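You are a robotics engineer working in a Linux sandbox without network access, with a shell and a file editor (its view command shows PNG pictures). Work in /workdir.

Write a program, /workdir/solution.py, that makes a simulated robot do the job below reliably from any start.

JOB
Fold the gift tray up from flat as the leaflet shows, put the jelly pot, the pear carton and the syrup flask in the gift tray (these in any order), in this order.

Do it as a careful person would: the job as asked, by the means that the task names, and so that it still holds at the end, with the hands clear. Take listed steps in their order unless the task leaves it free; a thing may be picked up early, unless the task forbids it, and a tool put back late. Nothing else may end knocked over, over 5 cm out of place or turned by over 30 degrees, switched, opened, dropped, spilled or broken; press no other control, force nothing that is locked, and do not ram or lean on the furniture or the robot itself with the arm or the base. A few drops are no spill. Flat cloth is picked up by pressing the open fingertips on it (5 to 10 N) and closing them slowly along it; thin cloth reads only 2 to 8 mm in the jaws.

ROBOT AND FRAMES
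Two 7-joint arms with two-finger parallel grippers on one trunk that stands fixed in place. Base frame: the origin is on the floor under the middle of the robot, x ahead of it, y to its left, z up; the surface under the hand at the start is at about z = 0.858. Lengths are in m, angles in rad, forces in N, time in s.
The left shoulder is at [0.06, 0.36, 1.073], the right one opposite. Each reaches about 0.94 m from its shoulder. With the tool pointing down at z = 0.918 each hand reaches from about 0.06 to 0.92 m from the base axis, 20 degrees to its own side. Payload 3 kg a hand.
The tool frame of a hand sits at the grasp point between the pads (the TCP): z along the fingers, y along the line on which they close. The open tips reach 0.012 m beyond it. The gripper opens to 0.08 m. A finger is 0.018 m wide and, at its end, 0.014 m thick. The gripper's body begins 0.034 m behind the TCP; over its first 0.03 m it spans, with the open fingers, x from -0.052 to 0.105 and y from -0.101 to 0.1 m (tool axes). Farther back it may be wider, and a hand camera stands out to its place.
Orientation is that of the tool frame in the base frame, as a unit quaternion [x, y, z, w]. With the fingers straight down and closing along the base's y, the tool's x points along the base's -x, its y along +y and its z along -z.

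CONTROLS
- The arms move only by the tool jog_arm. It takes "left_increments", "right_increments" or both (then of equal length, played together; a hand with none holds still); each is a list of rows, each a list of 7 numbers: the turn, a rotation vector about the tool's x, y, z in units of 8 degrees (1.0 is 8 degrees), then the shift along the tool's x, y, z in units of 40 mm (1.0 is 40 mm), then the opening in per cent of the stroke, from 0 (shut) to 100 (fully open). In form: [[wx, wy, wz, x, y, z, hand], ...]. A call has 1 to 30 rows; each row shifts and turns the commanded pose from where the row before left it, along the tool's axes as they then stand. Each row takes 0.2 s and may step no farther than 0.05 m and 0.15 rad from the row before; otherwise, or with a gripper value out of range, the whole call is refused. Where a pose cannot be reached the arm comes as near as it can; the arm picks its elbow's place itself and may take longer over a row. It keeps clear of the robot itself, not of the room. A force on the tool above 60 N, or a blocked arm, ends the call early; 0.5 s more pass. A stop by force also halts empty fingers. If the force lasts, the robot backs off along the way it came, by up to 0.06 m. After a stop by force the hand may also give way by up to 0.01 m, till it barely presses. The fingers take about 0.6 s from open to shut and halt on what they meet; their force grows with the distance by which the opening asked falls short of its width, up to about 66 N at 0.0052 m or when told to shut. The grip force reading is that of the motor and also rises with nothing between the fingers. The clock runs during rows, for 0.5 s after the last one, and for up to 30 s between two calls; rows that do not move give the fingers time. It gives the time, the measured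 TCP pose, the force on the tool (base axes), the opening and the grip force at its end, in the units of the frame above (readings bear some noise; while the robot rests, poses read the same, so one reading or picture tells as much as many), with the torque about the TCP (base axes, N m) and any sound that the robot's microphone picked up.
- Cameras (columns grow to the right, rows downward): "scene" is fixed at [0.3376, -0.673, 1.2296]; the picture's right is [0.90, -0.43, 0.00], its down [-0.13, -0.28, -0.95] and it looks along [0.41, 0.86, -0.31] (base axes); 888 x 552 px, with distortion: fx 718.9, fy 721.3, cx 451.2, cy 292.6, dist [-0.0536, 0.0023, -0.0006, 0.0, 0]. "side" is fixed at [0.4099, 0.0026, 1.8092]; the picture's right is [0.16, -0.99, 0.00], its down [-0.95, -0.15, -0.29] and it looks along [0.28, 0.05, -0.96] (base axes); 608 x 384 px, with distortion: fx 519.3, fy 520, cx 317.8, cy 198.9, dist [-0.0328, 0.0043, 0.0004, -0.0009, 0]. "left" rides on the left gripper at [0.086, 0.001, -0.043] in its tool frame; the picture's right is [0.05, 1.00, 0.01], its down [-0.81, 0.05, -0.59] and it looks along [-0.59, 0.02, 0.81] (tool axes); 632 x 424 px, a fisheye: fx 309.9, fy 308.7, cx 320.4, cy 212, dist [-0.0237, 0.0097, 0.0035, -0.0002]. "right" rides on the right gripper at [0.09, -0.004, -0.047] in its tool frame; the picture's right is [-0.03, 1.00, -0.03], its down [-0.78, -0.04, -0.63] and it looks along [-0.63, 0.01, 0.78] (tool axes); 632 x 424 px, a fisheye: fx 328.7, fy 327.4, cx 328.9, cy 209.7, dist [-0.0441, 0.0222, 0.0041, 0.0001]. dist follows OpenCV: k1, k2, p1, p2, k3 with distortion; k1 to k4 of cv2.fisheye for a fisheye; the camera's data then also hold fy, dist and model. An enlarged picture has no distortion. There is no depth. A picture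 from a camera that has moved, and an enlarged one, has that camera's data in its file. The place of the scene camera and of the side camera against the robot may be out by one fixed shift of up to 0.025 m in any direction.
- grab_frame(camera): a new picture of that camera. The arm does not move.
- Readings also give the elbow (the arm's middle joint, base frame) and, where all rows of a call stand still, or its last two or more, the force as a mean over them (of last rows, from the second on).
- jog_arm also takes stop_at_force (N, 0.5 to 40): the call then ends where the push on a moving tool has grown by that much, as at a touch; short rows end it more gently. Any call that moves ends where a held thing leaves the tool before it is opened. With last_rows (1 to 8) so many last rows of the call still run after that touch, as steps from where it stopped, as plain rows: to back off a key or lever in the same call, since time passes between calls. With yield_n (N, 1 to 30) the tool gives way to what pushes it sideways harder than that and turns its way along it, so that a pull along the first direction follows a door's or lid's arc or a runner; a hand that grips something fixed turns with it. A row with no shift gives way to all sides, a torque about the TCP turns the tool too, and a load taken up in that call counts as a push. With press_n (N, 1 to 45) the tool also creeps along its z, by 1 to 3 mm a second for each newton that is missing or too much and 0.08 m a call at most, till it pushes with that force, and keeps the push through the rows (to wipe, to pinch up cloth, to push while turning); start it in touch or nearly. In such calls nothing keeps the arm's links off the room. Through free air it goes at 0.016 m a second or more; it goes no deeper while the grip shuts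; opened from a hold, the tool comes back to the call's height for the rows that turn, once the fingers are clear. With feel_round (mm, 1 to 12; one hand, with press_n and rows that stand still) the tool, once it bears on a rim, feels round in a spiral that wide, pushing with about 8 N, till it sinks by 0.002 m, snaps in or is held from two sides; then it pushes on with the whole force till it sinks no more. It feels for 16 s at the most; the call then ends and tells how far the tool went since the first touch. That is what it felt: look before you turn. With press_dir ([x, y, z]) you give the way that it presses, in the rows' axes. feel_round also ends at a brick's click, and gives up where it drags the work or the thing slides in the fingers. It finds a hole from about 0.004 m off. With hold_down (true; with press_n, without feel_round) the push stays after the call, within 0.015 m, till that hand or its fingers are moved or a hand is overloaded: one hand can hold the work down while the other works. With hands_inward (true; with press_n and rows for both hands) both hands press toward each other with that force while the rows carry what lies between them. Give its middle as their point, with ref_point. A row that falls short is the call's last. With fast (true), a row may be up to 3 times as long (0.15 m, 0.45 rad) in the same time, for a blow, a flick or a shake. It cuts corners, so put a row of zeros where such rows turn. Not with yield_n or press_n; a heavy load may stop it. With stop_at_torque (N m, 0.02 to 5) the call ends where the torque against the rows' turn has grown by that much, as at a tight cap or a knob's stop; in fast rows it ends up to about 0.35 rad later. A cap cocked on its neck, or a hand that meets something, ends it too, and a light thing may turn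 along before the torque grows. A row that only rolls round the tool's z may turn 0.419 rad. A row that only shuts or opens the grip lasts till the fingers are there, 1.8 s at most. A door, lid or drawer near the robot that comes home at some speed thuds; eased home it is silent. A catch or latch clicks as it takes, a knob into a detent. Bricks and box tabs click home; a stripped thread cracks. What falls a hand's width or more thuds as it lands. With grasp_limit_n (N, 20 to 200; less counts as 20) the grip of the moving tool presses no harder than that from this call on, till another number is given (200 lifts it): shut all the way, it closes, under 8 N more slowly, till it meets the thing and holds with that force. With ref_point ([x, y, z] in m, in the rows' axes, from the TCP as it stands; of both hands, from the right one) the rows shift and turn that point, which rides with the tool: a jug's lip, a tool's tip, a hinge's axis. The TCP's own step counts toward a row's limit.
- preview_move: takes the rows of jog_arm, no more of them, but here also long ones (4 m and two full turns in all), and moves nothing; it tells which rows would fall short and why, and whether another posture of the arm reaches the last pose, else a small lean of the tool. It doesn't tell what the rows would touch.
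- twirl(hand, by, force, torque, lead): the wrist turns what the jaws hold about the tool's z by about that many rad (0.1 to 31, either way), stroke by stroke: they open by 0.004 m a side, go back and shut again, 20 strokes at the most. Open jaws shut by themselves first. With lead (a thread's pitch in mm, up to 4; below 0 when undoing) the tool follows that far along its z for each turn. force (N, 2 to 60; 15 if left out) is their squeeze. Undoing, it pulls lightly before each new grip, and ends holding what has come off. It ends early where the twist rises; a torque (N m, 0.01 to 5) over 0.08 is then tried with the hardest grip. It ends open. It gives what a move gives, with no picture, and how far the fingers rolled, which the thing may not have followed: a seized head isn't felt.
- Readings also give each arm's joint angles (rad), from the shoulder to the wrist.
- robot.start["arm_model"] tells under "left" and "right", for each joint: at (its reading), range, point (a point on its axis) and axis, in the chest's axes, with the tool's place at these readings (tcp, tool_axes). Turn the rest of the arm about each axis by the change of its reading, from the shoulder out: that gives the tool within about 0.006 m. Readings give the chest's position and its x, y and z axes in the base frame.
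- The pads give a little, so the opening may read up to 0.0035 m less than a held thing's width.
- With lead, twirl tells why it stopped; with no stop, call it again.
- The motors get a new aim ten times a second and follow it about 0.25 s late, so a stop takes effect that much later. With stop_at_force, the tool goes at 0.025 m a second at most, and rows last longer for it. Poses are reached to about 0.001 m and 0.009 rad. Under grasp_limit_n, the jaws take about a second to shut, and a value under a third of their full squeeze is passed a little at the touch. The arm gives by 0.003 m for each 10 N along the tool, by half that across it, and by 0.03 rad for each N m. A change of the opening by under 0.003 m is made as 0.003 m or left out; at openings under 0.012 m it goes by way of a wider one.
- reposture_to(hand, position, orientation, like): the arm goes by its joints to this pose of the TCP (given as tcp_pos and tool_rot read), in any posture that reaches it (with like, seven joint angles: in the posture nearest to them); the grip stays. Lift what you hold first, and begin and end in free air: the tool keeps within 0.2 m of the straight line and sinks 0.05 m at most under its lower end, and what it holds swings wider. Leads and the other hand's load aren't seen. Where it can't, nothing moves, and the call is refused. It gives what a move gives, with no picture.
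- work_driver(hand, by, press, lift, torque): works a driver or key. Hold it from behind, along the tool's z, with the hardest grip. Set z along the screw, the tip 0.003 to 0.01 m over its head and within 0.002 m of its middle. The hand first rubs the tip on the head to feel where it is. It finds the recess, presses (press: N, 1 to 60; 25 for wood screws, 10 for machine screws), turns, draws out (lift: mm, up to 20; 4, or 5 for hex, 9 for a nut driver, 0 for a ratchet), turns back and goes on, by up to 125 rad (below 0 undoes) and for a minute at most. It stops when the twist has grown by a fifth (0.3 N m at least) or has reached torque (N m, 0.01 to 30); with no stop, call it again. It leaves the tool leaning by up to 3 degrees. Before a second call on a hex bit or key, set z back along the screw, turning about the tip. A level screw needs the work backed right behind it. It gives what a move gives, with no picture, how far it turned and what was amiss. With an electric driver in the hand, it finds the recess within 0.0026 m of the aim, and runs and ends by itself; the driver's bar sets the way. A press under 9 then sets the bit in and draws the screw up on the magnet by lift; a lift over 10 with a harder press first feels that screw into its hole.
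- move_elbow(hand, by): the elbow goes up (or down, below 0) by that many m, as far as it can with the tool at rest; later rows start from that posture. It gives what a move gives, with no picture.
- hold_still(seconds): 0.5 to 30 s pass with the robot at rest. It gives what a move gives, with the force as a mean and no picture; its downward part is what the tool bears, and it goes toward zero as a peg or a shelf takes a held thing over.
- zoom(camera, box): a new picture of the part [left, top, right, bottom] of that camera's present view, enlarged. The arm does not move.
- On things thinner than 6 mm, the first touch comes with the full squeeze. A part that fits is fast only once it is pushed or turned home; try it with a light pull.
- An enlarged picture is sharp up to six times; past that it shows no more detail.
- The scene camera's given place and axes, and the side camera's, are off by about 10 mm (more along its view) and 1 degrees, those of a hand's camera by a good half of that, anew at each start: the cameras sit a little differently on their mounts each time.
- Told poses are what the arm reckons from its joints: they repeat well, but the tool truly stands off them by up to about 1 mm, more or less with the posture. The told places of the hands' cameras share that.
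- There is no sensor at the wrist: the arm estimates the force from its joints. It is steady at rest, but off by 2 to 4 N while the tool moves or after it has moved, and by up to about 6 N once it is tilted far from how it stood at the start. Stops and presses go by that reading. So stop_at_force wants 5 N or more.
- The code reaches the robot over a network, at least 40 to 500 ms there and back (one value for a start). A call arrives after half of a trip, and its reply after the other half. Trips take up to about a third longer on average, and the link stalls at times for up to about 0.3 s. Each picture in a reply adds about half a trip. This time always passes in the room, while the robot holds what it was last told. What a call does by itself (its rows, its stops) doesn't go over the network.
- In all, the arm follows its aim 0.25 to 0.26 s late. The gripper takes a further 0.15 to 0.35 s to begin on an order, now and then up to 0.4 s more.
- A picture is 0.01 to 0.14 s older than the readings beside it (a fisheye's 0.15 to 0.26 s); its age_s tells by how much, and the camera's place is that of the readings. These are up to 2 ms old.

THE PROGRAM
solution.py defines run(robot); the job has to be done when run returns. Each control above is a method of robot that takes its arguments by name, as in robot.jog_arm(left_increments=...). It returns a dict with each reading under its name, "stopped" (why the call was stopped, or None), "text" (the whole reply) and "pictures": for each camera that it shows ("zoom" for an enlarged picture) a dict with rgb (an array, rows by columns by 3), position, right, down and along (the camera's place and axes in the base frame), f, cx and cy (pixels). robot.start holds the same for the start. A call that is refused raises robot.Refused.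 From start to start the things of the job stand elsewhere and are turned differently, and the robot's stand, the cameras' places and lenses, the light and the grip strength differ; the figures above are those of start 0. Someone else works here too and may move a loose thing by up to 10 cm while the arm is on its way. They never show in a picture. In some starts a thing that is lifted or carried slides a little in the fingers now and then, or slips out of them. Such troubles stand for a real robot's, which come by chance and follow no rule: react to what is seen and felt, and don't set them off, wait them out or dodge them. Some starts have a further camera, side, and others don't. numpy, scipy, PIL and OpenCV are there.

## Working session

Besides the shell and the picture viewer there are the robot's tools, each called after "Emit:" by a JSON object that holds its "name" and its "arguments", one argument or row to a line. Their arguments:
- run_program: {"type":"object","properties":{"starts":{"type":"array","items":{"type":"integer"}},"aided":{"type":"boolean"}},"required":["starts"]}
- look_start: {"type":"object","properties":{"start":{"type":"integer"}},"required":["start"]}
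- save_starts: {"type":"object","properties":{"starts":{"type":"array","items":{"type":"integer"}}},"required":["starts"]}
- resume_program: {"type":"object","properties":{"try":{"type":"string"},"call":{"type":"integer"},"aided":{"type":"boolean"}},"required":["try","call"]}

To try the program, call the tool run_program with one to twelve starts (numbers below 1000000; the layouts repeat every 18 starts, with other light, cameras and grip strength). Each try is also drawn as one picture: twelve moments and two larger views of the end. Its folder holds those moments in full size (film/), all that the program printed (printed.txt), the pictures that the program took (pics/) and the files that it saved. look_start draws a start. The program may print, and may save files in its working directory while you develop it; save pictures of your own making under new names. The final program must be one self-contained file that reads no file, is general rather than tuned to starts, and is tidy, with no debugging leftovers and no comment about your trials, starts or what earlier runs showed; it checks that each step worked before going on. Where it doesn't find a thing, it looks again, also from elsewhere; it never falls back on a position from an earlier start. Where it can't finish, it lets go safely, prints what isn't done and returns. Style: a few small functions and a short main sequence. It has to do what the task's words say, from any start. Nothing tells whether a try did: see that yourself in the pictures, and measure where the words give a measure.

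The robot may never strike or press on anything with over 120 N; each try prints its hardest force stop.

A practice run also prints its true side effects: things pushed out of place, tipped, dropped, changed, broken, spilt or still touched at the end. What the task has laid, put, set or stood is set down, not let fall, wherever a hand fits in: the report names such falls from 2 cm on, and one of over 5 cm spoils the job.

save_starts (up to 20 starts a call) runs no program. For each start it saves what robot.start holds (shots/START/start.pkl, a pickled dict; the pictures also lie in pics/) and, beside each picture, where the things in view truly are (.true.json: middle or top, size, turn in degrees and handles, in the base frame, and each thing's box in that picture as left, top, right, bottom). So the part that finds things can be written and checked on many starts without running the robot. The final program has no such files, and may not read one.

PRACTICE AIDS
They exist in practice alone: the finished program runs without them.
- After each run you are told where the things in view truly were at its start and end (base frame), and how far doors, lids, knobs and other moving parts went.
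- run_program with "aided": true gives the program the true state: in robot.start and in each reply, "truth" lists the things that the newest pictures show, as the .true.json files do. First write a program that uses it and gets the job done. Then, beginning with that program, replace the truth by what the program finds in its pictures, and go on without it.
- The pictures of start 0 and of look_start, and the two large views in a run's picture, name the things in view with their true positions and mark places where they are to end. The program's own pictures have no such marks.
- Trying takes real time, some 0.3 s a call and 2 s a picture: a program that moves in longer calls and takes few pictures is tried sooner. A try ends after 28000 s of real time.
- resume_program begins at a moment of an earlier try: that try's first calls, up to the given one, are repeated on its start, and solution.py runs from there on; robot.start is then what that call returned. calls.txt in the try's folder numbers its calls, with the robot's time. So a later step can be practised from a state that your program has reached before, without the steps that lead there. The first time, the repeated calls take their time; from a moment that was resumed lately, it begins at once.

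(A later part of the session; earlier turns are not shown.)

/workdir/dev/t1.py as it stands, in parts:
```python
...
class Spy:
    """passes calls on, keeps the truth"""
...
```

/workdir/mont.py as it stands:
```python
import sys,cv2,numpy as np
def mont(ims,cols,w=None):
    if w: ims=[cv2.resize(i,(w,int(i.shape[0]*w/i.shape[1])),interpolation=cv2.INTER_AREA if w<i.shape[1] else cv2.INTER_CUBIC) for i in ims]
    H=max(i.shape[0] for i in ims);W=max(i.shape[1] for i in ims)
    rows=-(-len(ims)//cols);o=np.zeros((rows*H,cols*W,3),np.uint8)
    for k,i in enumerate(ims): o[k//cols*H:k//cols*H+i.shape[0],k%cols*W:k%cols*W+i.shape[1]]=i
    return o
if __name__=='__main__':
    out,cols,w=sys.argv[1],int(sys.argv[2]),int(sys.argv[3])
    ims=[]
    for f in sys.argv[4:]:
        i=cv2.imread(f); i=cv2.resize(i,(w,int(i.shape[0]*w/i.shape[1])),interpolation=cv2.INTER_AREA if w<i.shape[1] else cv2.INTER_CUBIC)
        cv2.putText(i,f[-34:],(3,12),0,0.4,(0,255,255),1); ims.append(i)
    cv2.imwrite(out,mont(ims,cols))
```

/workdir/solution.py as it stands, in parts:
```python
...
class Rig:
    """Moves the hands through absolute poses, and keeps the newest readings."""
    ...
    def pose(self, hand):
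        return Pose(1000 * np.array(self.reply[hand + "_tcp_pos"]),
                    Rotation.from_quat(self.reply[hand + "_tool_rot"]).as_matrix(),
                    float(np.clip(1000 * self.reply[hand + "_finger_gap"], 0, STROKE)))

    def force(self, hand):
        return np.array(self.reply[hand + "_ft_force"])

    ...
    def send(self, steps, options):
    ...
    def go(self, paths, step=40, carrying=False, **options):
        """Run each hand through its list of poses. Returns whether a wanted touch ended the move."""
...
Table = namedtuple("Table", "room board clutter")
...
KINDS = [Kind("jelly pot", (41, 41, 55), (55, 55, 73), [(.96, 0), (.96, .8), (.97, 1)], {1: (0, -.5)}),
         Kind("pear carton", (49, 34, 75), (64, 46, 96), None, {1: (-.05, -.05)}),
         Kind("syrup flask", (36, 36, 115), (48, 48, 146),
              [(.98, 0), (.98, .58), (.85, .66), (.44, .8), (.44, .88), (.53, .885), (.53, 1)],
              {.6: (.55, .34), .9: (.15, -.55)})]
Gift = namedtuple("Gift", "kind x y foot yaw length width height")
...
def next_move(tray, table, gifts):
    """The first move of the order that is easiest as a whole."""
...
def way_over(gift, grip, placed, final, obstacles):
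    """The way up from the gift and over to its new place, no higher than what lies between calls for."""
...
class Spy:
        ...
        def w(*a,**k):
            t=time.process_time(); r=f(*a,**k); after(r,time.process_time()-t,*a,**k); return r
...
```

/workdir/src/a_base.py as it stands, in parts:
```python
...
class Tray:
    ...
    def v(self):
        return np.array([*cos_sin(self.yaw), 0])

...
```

```bash
cd /workdir && for r in 073_start17 111_start11 111_start13 111_start16; do echo == $r; grep -B3 -A6 "Moving the" runs/$r/printed.txt | cut -c1-200; done; grep -l "left the tool" runs/0[6-9]*/printed.txt | head -30; grep -h "thud" runs/*/printed.txt | cut -c1-160 | head -20; grep -l "thud" runs/*/printed.txt
```

```text
== 073_start17
197  gift jelly pot 1 0.25 [ 0  1 -1  1 -1] 
200 took jelly pot [ 0  0 24 26] gap 44.2/42.8 17.9
   . 201 stopped in row 6 (right hand): the held thing left the tool; the commanded pose is now the measured one
Moving the jelly pot broke off: stopped in row 6 (right hand): the held thing left the tool; the commanded pose is now the measured one
213  gift jelly pot 3 0.23 [ 1  0 -1  1 -1] 
213  gift jelly pot 3 0.11 [-133  524   -9   -7   -1] 
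213  gift pear carton 3 0.17 [   5 -664    9    9    0] y-41
213  gift pear carton 3 0.37 [0 0 0 0 0] y-0
213  gift syrup flask 3 0.30 [ -1   0 -11  -2   2] 
213  gift syrup flask 3 0.10 [-28 429 -12  -3   2] 
== 111_start11
354  gift syrup flask 1 0.30 [-2 -1 -2  3 -2] 
357 took syrup flask [15 12 24 26] gap 24.0/22.0 17.7
   . 358 stopped in row 5 (right hand): the held thing left the tool; the commanded pose is now the measured one
Moving the syrup flask broke off: stopped in row 5 (right hand): the held thing left the tool; the commanded pose is now the measured one
369  gift jelly pot 3 0.17 [ 170 -501    9   11   -1] 
369  gift jelly pot 3 0.34 [-1  0  1  3 -1] 
369  gift pear carton 3 0.20 [ 17 -42  10  11   0] y0
369  gift pear carton 3 0.34 [ 2 -1  0  0  0] y-0
369  gift syrup flask 3 0.32 [-1  0 -3  1 -2] 
369  gift syrup flask 3 0.14 [-321  335   -6   -1   -2] 
== 111_start13
279 survey err [-0.5 -0.9 -0.2] c0.38 (503.8 149.4 2.0 z869.5) w 89,89 L e90,90 89/89/90 R e90,90 89/89/90
        read (503.3 148.5 1.8 z869.8) w 89,89 L e90,90 90/90/90 R e90,90 90/90/90
282  gift jelly pot 1 0.14 [-25  -7   2  -2   2] 
Moving the jelly pot broke off: it is no longer where it was
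293  gift jelly pot 3 0.31 [-2  0  2 -2  2] 
293  gift jelly pot 3 0.13 [-152  385  -10  -14    2] 
293  gift pear carton 3 0.38 [-1  0  2  0  0] y-1
293  gift pear carton 3 0.18 [-107  452  -11  -13    0] y-28
293  gift syrup flask 3 0.36 [0 0 0 0 1] 
293  gift syrup flask 3 0.11 [-322  461   -7   -7    1] 
== 111_start16
   . 266 stopped in row 9 (right hand): the held thing left the tool; the commanded pose is now the measured one
   . 269 stopped in row 18 (right hand): the force on the tool changed by as much as was asked; the commanded pose now lies on the row's line, as far along as the tool got
270 set [ 0.2 -0.8 -3.4] [1.3 0.2 0.8]
Moving the pear carton broke off: stopped in row 9 (right hand): the held thing left the tool; the commanded pose is now the measured one
281  gift jelly pot 3 0.32 [-2  0  0 -2  2] 
281  gift jelly pot 3 0.10 [-86 387  -7  -9   2] 
281  gift pear carton 3 0.35 [-1  1  0  0  0] y-1
281  gift pear carton 3 0.17 [-127  341  -12  -12    0] y-48
281  gift syrup flask 3 0.33 [ 0  1 -1  0 -2] 
281  gift syrup flask 3 0.09 [-312  268   -7   -6   -2] 
runs/065_start10/printed.txt
runs/066_start10/printed.txt
runs/068_start4/printed.txt
runs/070_start0/printed.txt
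runs/071_start0/printed.txt
runs/073_start17/printed.txt
runs/075_start4/printed.txt
runs/086_start1/printed.txt
runs/086_start2/printed.txt
runs/086_start3/printed.txt
runs/086_start4/printed.txt
runs/087_start2/printed.txt
runs/088_start2/printed.txt
runs/089_start0/printed.txt
runs/089_start3/printed.txt
runs/089_start4/printed.txt
runs/090_start0/printed.txt
runs/091_start0/printed.txt
runs/097_start0/printed.txt
runs/097_start4/printed.txt
runs/097_start5/printed.txt
runs/097_start6/printed.txt
runs/097_start7/printed.txt
runs/099_start10/printed.txt
   . 381 heard: thud | stopped in row 10 (right hand): the held thing left the tool; the commanded pose is now the measured one
runs/128_start41/printed.txt
```

```bash
cd /workdir && cat dev/t8.py; python3 - <<'E'
import pickle,numpy as np
L=pickle.load(open('runs/128_start41/log.pkl','rb'))
for tag,n,views,T,m,extra in L:
    if n in (377,392):
        print(n,tag,{k:(v['centre'],v.get('size'),v.get('foot_top_z')) for k,v in T.items() if not k.startswith('gift tray ')})
        print(T['jelly pot'])
st=pickle.load(open('runs/128_start41/state.pkl','rb')); print(st[0],st[1][1],st[2])
E
```

```text
def run(robot):
    spy=Spy(robot); rig=Rig(spy)
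    try:
        r=robot.start; print('TEXT',' | '.join(l for l in r['text'].split('\n') if not l.startswith(('left_','right_','chest'))))
        for h in ('left','right'): spy.grab_frame(camera=h)
        t=spy.tray(); print(brief(t))
        for h in HAND.values(): print(h,t.local(rig.pose(h).p),rig.force(h),rig.pose(h).gap,r[h+'_grasp_force'])
        print(arm_gap(r),arms(r))
        with suppress(Exception): spy.grab_frame(camera='side')
    finally: print(' '*3000+'.')
377 gift {'gift tray': ([0.504, 0.181, 0.871], [0.226, 0.133, 0.003], [0.87, 0.873]), 'jelly pot': ([0.564, -0.212, 0.915], [0.051, 0.051, 0.067], [0.881, 0.948]), 'pear carton': ([0.657, -0.214, 0.923], [0.058, 0.041, 0.084], [0.881, 0.965]), 'syrup flask': ([0.502, 0.245, 0.943], [0.041, 0.041, 0.14], [0.873, 1.013]), 'juice glass': ([0.684, 0.436, 0.912], [0.068, 0.068, 0.085], [0.87, 0.955]), 'hazelnut cup': ([0.639, -0.376, 0.907], [0.104, 0.072, 0.075], [0.87, 0.945]), 'orange half': ([0.799, 0.433, 0.902], [0.07, 0.07, 0.036], [0.884, 0.92]), 'muesli bowl': ([0.812, -0.498, 0.9], [0.14, 0.133, 0.06], [0.87, 0.929])}
{'name': 'jelly pot', 'centre': [0.564, -0.212, 0.915], 'size': [0.051, 0.051, 0.067], 'yaw': 150.0, 'tilt': 0, 'foot_top_z': [0.881, 0.948]}
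392 read {'gift tray': ([0.504, 0.181, 0.871], [0.226, 0.133, 0.003], [0.87, 0.873]), 'jelly pot': ([0.556, -0.078, 0.895], [0.051, 0.051, 0.067], [0.866, 0.924]), 'pear carton': ([0.657, -0.214, 0.923], [0.058, 0.041, 0.084], [0.881, 0.965]), 'syrup flask': ([0.502, 0.245, 0.943], [0.041, 0.041, 0.14], [0.873, 1.013]), 'juice glass': ([0.684, 0.436, 0.912], [0.068, 0.068, 0.085], [0.87, 0.955]), 'hazelnut cup': ([0.639, -0.376, 0.907], [0.104, 0.072, 0.075], [0.87, 0.945]), 'orange half': ([0.799, 0.433, 0.902], [0.07, 0.07, 0.036], [0.884, 0.92]), 'muesli bowl': ([0.812, -0.498, 0.9], [0.14, 0.133, 0.06], [0.87, 0.929])}
{'name': 'jelly pot', 'centre': [0.556, -0.078, 0.895], 'size': [0.051, 0.051, 0.067], 'yaw': 176.0, 'tilt': 90, 'foot_top_z': [0.866, 0.924]}
392 gift {'gift tray': ([0.504, 0.181, 0.871], [0.226, 0.133, 0.003], [0.87, 0.873]), 'jelly pot': ([0.556, -0.078, 0.895], [0.051, 0.051, 0.067], [0.866, 0.924]), 'pear carton': ([0.657, -0.214, 0.923], [0.058, 0.041, 0.084], [0.881, 0.965]), 'syrup flask': ([0.502, 0.245, 0.943], [0.041, 0.041, 0.14], [0.873, 1.013]), 'juice glass': ([0.684, 0.436, 0.912], [0.068, 0.068, 0.085], [0.87, 0.955]), 'hazelnut cup': ([0.639, -0.376, 0.907], [0.104, 0.072, 0.075], [0.87, 0.945]), 'orange half': ([0.799, 0.433, 0.902], [0.07, 0.07, 0.036], [0.884, 0.92]), 'muesli bowl': ([0.812, -0.498, 0.9], [0.14, 0.133, 0.06], [0.87, 0.929])}
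{'name': 'jelly pot', 'centre': [0.556, -0.078, 0.895], 'size': [0.051, 0.051, 0.067], 'yaw': 176.0, 'tilt': 90, 'foot_top_z': [0.866, 0.924]}
392 gift {'gift tray': ([0.504, 0.181, 0.871], [0.226, 0.133, 0.003], [0.87, 0.873]), 'jelly pot': ([0.556, -0.078, 0.895], [0.051, 0.051, 0.067], [0.866, 0.924]), 'pear carton': ([0.657, -0.214, 0.923], [0.058, 0.041, 0.084], [0.881, 0.965]), 'syrup flask': ([0.502, 0.245, 0.943], [0.041, 0.041, 0.14], [0.873, 1.013]), 'juice glass': ([0.684, 0.436, 0.912], [0.068, 0.068, 0.085], [0.87, 0.955]), 'hazelnut cup': ([0.639, -0.376, 0.907], [0.104, 0.072, 0.075], [0.87, 0.945]), 'orange half': ([0.799, 0.433, 0.902], [0.07, 0.07, 0.036], [0.884, 0.92]), 'muesli bowl': ([0.812, -0.498, 0.9], [0.14, 0.133, 0.06], [0.87, 0.929])}
{'name': 'jelly pot', 'centre': [0.556, -0.078, 0.895], 'size': [0.051, 0.051, 0.067], 'yaw': 176.0, 'tilt': 90, 'foot_top_z': [0.866, 0.924]}
{'x': np.float64(503.1200274443549), 'y': np.float64(214.62699891597364), 'yaw': np.float64(0.5156843345479399), 'z': np.float64(869.6257716526502), 'folds': {('wall', 1): np.float64(88.92763381457637), ('wall', -1): np.float64(89.71398878876454), ('ear', 1, -1): 90, ('ear', -1, -1): 90, ('ear', 1, 1): 90, ('ear', -1, 1): 90, ('outer', 1): 90, ('top', 1): 90, ('inner', 1): 90, ('outer', -1): 90, ('inner', -1): 90, ('top', -1): 90}} [ 644.67258602 -207.09655938  860.        ] {'left': array([-0.52206734,  3.13700031, -1.89831259,  0.23373206,  0.74614554,
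       -0.28004803]), 'right': array([ 0.71605118,  4.0917504 ,  5.17055353,  0.16774552,  0.77956369,
       -0.68332833])}
```

```bash
cd /workdir && ls runs/128_start41/pics | sed -n '60,100p' | tr '\n' ' '
```

```text
181_right.png 192_left.json 192_left.png 193_right.json 193_right.png 214_left.json 214_left.png 215_right.json 215_right.png 237_left.json 237_left.png 238_right.json 238_right.png 297_left.json 297_left.png 298_right.json 298_right.png 309_left.json 309_left.png 310_right.json 310_right.png 328_left.json 328_left.png 329_right.json 329_right.png 377_left.json 377_left.png 378_right.json 378_right.png 388_left.json 388_left.png 389_right.json 389_right.png 392_left.json 392_left.png 394_right.json 394_right.png 396_left.json 396_left.png 397_right.json 397_right.png 
```

```bash
cd /workdir && python3 - <<'E'
import pickle,numpy as np
st=pickle.load(open('runs/128_start41/state.pkl','rb'))
cl=st[1][2]
open('dev/t9.py','w').write('''
CL=np.array(%s)
def run(robot):
    spy=Spy(robot); rig=Rig(spy)
    try:
        for h in ('left','right'): spy.grab_frame(camera=h)
        tray=spy.tray(869.6); table=Table(None,np.array([644.7,-207.1,860]),CL)
        def G(k):
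            q=spy.T[k.name]; return Gift(k,*1000*np.array(q['centre'][:2]),1000*q['foot_top_z'][0],q['yaw'],*1000*np.array(q['size']))
        gifts={k.name:G(k) for k in KINDS}
        g=gifts['jelly pot']; gifts['jelly pot']=g._replace(length=48,width=48,height=69,foot=882)
        mv=next_move(tray,table,gifts); print(mv.gift[1:],mv.grip,mv.placed[1:],mv.final)
        way=way_over(*mv[1:]); print([w.p for w in way], rig.pose('right').p)
        rig.sent['right']=rig.aim['right']=rig.pose('right')._replace(gap=0)
        steps=list(rig.steps({'right':[w._replace(gap=0) for w in way]},25))
        print([s[1]['right'].p for s in steps])
        def show():
            q=spy.T['jelly pot']; P=rig.pose('right')
            print(spy.n,P.p,(1000*np.array(q['centre'])-P.p)@P.R,q['tilt'],'gap %%.1f'%%P.gap,rig.reply['right_grasp_force'],rig.force('right'))
        show()
        for i in range(0,len(steps),2):
            rig.send(steps[i:i+2],{}); show()
            if rig.reply['stopped']: break
    finally: print(' '*3000+'.')
'''%cl.round().tolist())
E
cat src/*.py dev/t1.py dev/t9.py > solution.py
```

```text
(no output)
```

Emit:
{"name": "resume_program", "arguments": {
  "try": "128_start41",
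  "call": 380,
  "aided": true
}}

```text
start 41: the program ran to its end; ended at 706 s after 6 calls; force stops 1, the hardest at 60 N; side effects: gt jelly was dropped, not set down; jelly pot was let fall 13 cm into its place; picture: runs/129_start41/film.png
truly, at the start (base frame, m): gift tray middle [0.67, 0.102, 0.871], turned 94.0 degrees; jelly pot middle [0.564, -0.212, 0.914], turned 150.0 degrees; gift tray inside top [0.666, 0.101, 0.873], turned 94.0 degrees; pear carton middle [0.657, -0.214, 0.923], turned -132.0 degrees; syrup flask middle [0.739, -0.205, 0.951], turned -110.0 degrees; gift tray right back ear middle [0.572, 0.235, 0.871], turned to 0.0 degrees (shut 90.0, open 0.0); gift tray right outer wall middle [0.661, 0.239, 0.871], turned to 0.0 degrees (shut 90.0, open 0.0); gift tray right wall top middle [0.66, 0.266, 0.871], turned to 0.0 degrees (shut 90.0, open 0.0); gift tray right inner wall middle [0.658, 0.293, 0.871], turned to 0.0 degrees (shut 90.0, open 0.0); gift tray back wall middle [0.579, 0.096, 0.871], turned to 0.0 degrees (shut 90.0, open 0.0); gift tray right front ear middle [0.75, 0.246, 0.871], turned to 0.0 degrees (shut 90.0, open 0.0); juice glass middle [0.684, 0.436, 0.912], turned 86.0 degrees; hazelnut cup middle [0.639, -0.376, 0.907], turned -100.0 degrees; gift tray right board middle [0.649, -0.21, 0.875], turned -94.0 degrees; gift tray front wall middle [0.76, 0.107, 0.871], turned to 0.0 degrees (shut 90.0, open 0.0); orange half middle [0.799, 0.433, 0.902], turned 86.0 degrees
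truly, at the end (base frame, m): gift tray middle [0.504, 0.181, 0.871], turned 90.0 degrees; jelly pot middle [0.53, -0.018, 0.895], turned 168.0 degrees; gift tray inside top [0.5, 0.181, 0.873], turned 90.0 degrees; pear carton middle [0.657, -0.214, 0.923], turned -132.0 degrees; syrup flask middle [0.502, 0.245, 0.943], turned -80.0 degrees; gift tray right board middle [0.649, -0.21, 0.875], turned -94.0 degrees; hazelnut cup middle [0.639, -0.376, 0.907], turned -100.0 degrees; gift tray left wall top middle [0.504, 0.071, 0.919], turned to 88.4 degrees (shut 90.0, open 0.0); gift tray left front ear middle [0.542, 0.071, 0.894], turned to 89.6 degrees (shut 90.0, open 0.0); gift tray left outer wall middle [0.505, 0.068, 0.895], turned to 89.4 degrees (shut 90.0, open 0.0); juice glass middle [0.691, 0.536, 0.912], turned 86.0 degrees; juice glass middle [0.684, 0.436, 0.912], turned 86.0 degrees; gift tray left inner wall middle [0.504, 0.075, 0.896], turned to 90.7 degrees (shut 90.0, open 0.0); gift tray right wall top middle [0.503, 0.291, 0.919], turned to 89.2 degrees (shut 90.0, open 0.0); gift tray left back ear middle [0.467, 0.071, 0.894], turned to 89.6 degrees (shut 90.0, open 0.0); gift tray right outer wall middle [0.503, 0.295, 0.895], turned to 89.4 degrees (shut 90.0, open 0.0)
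truly, parts that move: gift tray right back ear turns from 90 (shut) to 0 (open) degrees: 0 at the start, -78.9 to 156.5 on the way, 89.6 at the end; gift tray right outer wall turns from 90 (shut) to 0 (open) degrees: 0 at the start, -0.1 to 90.6 on the way, 89.4 at the end; gift tray right wall top turns from 90 (shut) to 0 (open) degrees: 0 at the start, -0.8 to 90.8 on the way, 89.2 at the end; gift tray right inner wall turns from 90 (shut) to 0 (open) degrees: 0 at the start, -0.7 to 130.3 on the way, 90 at the end; gift tray back wall turns from 90 (shut) to 0 (open) degrees: 0 at the start, -0.1 to 161.4 on the way, 89.8 at the end; gift tray right front ear turns from 90 (shut) to 0 (open) degrees: 0 at the start, -75.3 to 155.9 on the way, 89.6 at the end; gift tray front wall turns from 90 (shut) to 0 (open) degrees: 0 at the start, -0.1 to 159.7 on the way, 89.4 at the end; gift tray left back ear turns from 90 (shut) to 0 (open) degrees: 0 at the start, -78.9 to 156.1 on the way, 89.6 at the end
                                                                                                                                                                                                                                                                                                                                                                                                                                                                                                                                                                                                                                                                                                                                                                                                                                                                                                                                                                                                                                                                                                                                                                                                                                                                                                                                                                                                                               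                                                                                                                                                                                                                                                                                                                                                                                                                                                                                                                                                                                                                                                                                                                                                                                                                                                                                                                                                                                                                                                                                                                                                                   .
```

```bash
cd /workdir && grep -v '^ *\.\?$' runs/129_start41/printed.txt | cut -c1-900
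```

```text
(np.float64(564.0), np.float64(-212.0), 882, 150.0, 48, 48, 69) Grip(yaw=np.int64(15), tilt=12, depth=24, play=26) (np.float64(526.3771867703113), np.float64(117.13090330804255), np.float64(872.6), np.float64(225.3380198641407), 48, 48, 69) Grip(yaw=np.float64(90.3380198641407), tilt=12, depth=24, play=12)
[array([ 564., -212.,  949.]), array([ 564., -212., 1045.]), array([ 544.5,  -41.8, 1045. ]), array([ 526.4,  117.1, 1045. ])] [ 562.4 -212.5  938.7]
[array([ 563.2, -212.2,  943.8]), array([ 564., -212.,  949.]), array([ 564., -212.,  973.]), array([ 564., -212.,  997.]), array([ 564., -212., 1021.]), array([ 564., -212., 1045.]), array([ 561.2, -187.7, 1045. ]), array([ 558.4, -163.4, 1045. ]), array([ 555.7, -139. , 1045. ]), array([ 552.9, -114.7, 1045. ]), array([ 550.1,  -90.4, 1045. ]), array([ 547.3,  -66.1, 1045. ]), array([ 544.5,  -41.8, 1045. ]), array([ 541.9,  -19.1, 1045. ]), array([ 539.4,    3.6, 1045. ]), array([ 536.8,   26.3, 1045. ]), array([ 534.2,   49. , 1045. ]), array([ 531.6,   71.7, 1045. ]), array([ 529. ,   94.4, 1045. ]), array([ 526.4,  117.1, 1045. ])]
2 [ 562.4 -212.5  938.7] [ 3.3  0.6 23.5] 0 gap 49.6 18.5 [-0.7 -1.  -0.4]
3 [ 563.1 -211.8  948.1] [ 3.   0.2 24. ] 0 gap 49.6 18.4 [-0.1 -0.7 -1.9]
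4 [ 563.4 -211.9  996.5] [ 3.3  0.4 24.3] 0 gap 49.6 18.6 [-0.9  0.1 -0.5]
5 [ 563.2 -211.8 1044.8] [ 4.   0.5 23.5] 0 gap 49.6 18.6 [-0.1 -0.8 -3.3]
   . 6 heard: thud | stopped in row 2 (right hand): the held thing left the tool; the commanded pose is now the measured one
6 [ 557.8 -163.1 1044.7] [-10.  139.9 154.9] 90 gap 34.4 0.1 [-0.5  1.4 -2.1]
```

```bash
cd /workdir && python3 - <<'E'
s=open('dev/t9.py').read()
s=s.replace("        show()\n        for i","        rig.go({'right':[rig.aim['right']]*3},grasp_limit_n=45); show()\n        for i")
open('dev/t9.py','w').write(s)
E
cat src/*.py dev/t1.py dev/t9.py > solution.py
```

```text
(no output)
```

Emit:
{"name": "resume_program", "arguments": {
  "try": "128_start41",
  "call": 380,
  "aided": true
}}

```text
start 41: the program ran to its end; ended at 714 s after 13 calls; force stops 0; side effects: gt jelly is still touched; picture: runs/130_start41/film.png
truly, at the start (base frame, m): gift tray middle [0.67, 0.102, 0.871], turned 94.0 degrees; jelly pot middle [0.564, -0.212, 0.914], turned 150.0 degrees; gift tray inside top [0.666, 0.101, 0.873], turned 94.0 degrees; pear carton middle [0.657, -0.214, 0.923], turned -132.0 degrees; syrup flask middle [0.739, -0.205, 0.951], turned -110.0 degrees; gift tray right back ear middle [0.572, 0.235, 0.871], turned to 0.0 degrees (shut 90.0, open 0.0); gift tray right outer wall middle [0.661, 0.239, 0.871], turned to 0.0 degrees (shut 90.0, open 0.0); gift tray right wall top middle [0.66, 0.266, 0.871], turned to 0.0 degrees (shut 90.0, open 0.0); gift tray right inner wall middle [0.658, 0.293, 0.871], turned to 0.0 degrees (shut 90.0, open 0.0); gift tray back wall middle [0.579, 0.096, 0.871], turned to 0.0 degrees (shut 90.0, open 0.0); gift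 tray right front ear middle [0.75, 0.246, 0.871], turned to 0.0 degrees (shut 90.0, open 0.0); juice glass middle [0.684, 0.436, 0.912], turned 86.0 degrees; hazelnut cup middle [0.639, -0.376, 0.907], turned -100.0 degrees; gift tray right board middle [0.649, -0.21, 0.875], turned -94.0 degrees; gift tray front wall middle [0.76, 0.107, 0.871], turned to 0.0 degrees (shut 90.0, open 0.0); orange half middle [0.799, 0.433, 0.902], turned 86.0 degrees
truly, at the end (base frame, m): gift tray middle [0.504, 0.181, 0.871], turned 90.0 degrees; jelly pot middle [0.526, 0.118, 1.021], turned -121.0 degrees; gift tray inside top [0.5, 0.181, 0.873], turned 90.0 degrees; pear carton middle [0.657, -0.214, 0.923], turned -132.0 degrees; syrup flask middle [0.502, 0.245, 0.943], turned -80.0 degrees; gift tray left wall top middle [0.504, 0.071, 0.919], turned to 88.4 degrees (shut 90.0, open 0.0); gift tray left inner wall middle [0.504, 0.075, 0.896], turned to 90.7 degrees (shut 90.0, open 0.0); gift tray left outer wall middle [0.505, 0.068, 0.895], turned to 89.4 degrees (shut 90.0, open 0.0); gift tray front wall middle [0.57, 0.182, 0.895], turned to 89.4 degrees (shut 90.0, open 0.0); gift tray back wall middle [0.437, 0.181, 0.895], turned to 89.8 degrees (shut 90.0, open 0.0); gift tray right wall top middle [0.503, 0.291, 0.919], turned to 89.2 degrees (shut 90.0, open 0.0); gift tray right inner wall middle [0.503, 0.287, 0.896], turned to 90.0 degrees (shut 90.0, open 0.0); gift tray right front ear middle [0.54, 0.291, 0.894], turned to 89.6 degrees (shut 90.0, open 0.0); gift tray right outer wall middle [0.503, 0.295, 0.895], turned to 89.4 degrees (shut 90.0, open 0.0); gift tray right back ear middle [0.466, 0.291, 0.894], turned to 89.6 degrees (shut 90.0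, open 0.0); juice glass middle [0.691, 0.536, 0.912], turned 86.0 degrees
truly, parts that move: gift tray right back ear turns from 90 (shut) to 0 (open) degrees: 0 at the start, 0 to 89.6 on the way, 89.6 at the end; gift tray right outer wall turns from 90 (shut) to 0 (open) degrees: 0 at the start, 0 to 89.4 on the way, 89.4 at the end; gift tray right wall top turns from 90 (shut) to 0 (open) degrees: 0 at the start, 0 to 89.2 on the way, 89.2 at the end; gift tray right inner wall turns from 90 (shut) to 0 (open) degrees: 0 at the start, 0 to 90 on the way, 90 at the end; gift tray back wall turns from 90 (shut) to 0 (open) degrees: 0 at the start, 0 to 89.8 on the way, 89.8 at the end; gift tray right front ear turns from 90 (shut) to 0 (open) degrees: 0 at the start, 0 to 89.6 on the way, 89.6 at the end; gift tray front wall turns from 90 (shut) to 0 (open) degrees: 0 at the start, 0 to 89.4 on the way, 89.4 at the end; gift tray left outer wall turns from 90 (shut) to 0 (open) degrees: 89.4 at the start, 89.4 to 89.4 on the way, 89.4 at the end
                                                                                                                                                                                                                                                                                                                                                                                                                                                                                                                                                                                                                                                                                                                                                                                                                                                                                                                                                                                                                                                                                                                                                                                                                                                                                                                                                                               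                                                                                                                                                                                                                                                                                                                                                                                                                                                                                                                                                                                                                                                                                                                                                                                                                                                                                                                                                                                                                                                                                                                                                                                                                   .
```

```bash
cd /workdir && grep -v '^ *\.\?$' runs/130_start41/printed.txt | cut -c1-200 | tail -n +4
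```

```text
3 [ 562.4 -212.5  938.7] [ 3.3  0.6 23.5] 0 gap 49.2 38.2 [-0.7 -0.9 -0.4]
4 [ 563.4 -212.   948.3] [ 3.3  0.5 24.1] 0 gap 49.2 37.7 [-1.4  0.2 -1.1]
5 [ 562.9 -211.7  996.9] [ 3.8  0.3 23.6] 0 gap 49.2 38.0 [-0.1  0.1 -3.4]
6 [ 562.7 -212.  1044.7] [ 3.4  0.6 23.5] 0 gap 49.2 37.4 [ 0.4  0.9 -3.1]
7 [ 557.6 -163.3 1044.9] [ 3.6 -0.3 23.7] 0 gap 49.2 37.8 [-0.8 -0.5 -0.5]
8 [ 552.  -114.8 1045.1] [ 3.8  0.2 23.8] 0 gap 49.2 38.1 [-0.7  0.  -2.9]
9 [ 547.1  -66.3 1045. ] [ 3.6  0.3 23.8] 1 gap 49.2 37.9 [-1.1  1.1 -2.4]
10 [ 541.1  -19.5 1045.7] [ 3.4  0.1 23.5] 1 gap 49.2 38.2 [-1.3 -0.5 -3.5]
11 [ 536.    26.3 1044.9] [ 3.2 -0.2 23.8] 0 gap 49.2 38.2 [-1.7  1.3 -1.5]
12 [ 531.7   72.  1045.2] [ 4.1 -0.  23.9] 0 gap 49.2 38.0 [-2.8  1.9 -3.5]
13 [ 526.5  116.5 1045.2] [ 3.5  0.5 24. ] 0 gap 49.2 38.2 [-0.9  0.7 -2.4]
```

```bash
cd /workdir && cat dev/vv.py | head -60; python3 - <<'E'
import pickle,numpy as np,cv2
L=pickle.load(open('runs/128_start41/log.pkl','rb'))
ims=[]
for tag,n,views,T,m,extra in L:
    if n==392 and tag=='gift':
        ims.append(np.hstack([cv2.imdecode(v[1]['rgb'],1)[...,::-1] for v in views]))
cv2.imwrite('v/lying.png',np.vstack(ims))
E
```

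```text
import pickle,sys,time,glob
sys.path[:0]=['/workdir','/workdir/dev']
from mont import mont
for f in sorted(glob.glob('/workdir/src/*.py')): exec(compile(open(f).read(),f,'exec'))
exec(open('/workdir/dev/t1.py').read())
def draw(v,t,z=2):
    im=cv2.resize(np.ascontiguousarray(v.lens['rgb'][...,::-1]),None,fx=z,fy=z,interpolation=cv2.INTER_CUBIC)
    P,O,N=edges(t); px=v.pixels(on_face(v,P,N)); seen,q,_=match_edges(v,t,3)
    for i,p in enumerate(px): cv2.circle(im,tuple(int(round(x)) for x in np.clip((p+.5)*z-.5,-9,9999)),1,(0,255,0) if i in seen else (255,0,0),-1)
    return im
def drawg(v,gs,z=2):
    im=cv2.resize(np.ascontiguousarray(v.lens['rgb'][...,::-1]),None,fx=z,fy=z,interpolation=cv2.INTER_CUBIC)
    for g in gs:
        P,W,S=gift_edges(g.kind,np.array([g[1:]]),v.p)
        for p in v.pixels(P[S]): cv2.circle(im,tuple(int(round(x)) for x in np.clip((p+.5)*z-.5,-9,9999)),2,(0,255,0),-1)
    return im
def trueg(T,k):
    t=T[k.name]; return Gift(k,*(1000*np.array([*t['centre'][:2],t['foot_top_z'][0]])),t['yaw']%180,*(1000*np.array(t['size'])))
def drawmap(vs,t,room,board,g,way):
    import warnings; warnings.simplefilter('ignore')
    rgb=np.nanmedian([sample(v.rgb,v.pixels(GRID+UP*t.z)) for v in vs],0); im=np.nan_to_num(rgb[...,::-1]).clip(0,255).astype('u1').copy()
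    im[(room>0)&(room<5)]=(255,0,255)
    def dots(t,o,c):
        for p in ((t.at(0,0,0)+np.array(o)@[t.u,t.v]-GRID[0,0])/CELL).astype(int): im[max(p[0],0),p[1]]=c
    for w in way: dots(w,SLIDE_ROOM,(0,0,0))
    dots(g,FOLD_ROOM,(0,255,0)); p=((board-GRID[0,0])/CELL).astype(int); cv2.circle(im,(p[1],p[0]),2,(0,255,255),-1)
    return cv2.resize(im[::-1,::-1],None,fx=1.3,fy=1.3,interpolation=0)
def loadlog(run):
    out=[]
    for tag,n,vs,T,mounts,extra in pickle.load(open(f'/workdir/runs/{run}/log.pkl','rb')):
        views=[View(h,{**p,'rgb':cv2.imdecode(p['rgb'],1)},mounts[h]) for h,p in vs]
        sp=Spy.__new__(Spy); sp.T=T
        try: tr=sp.tray()
        except Exception: tr=None
        out.append(dict(tag=tag,n=n,views=views,T=T,true=tr,extra=extra))
    return out
```

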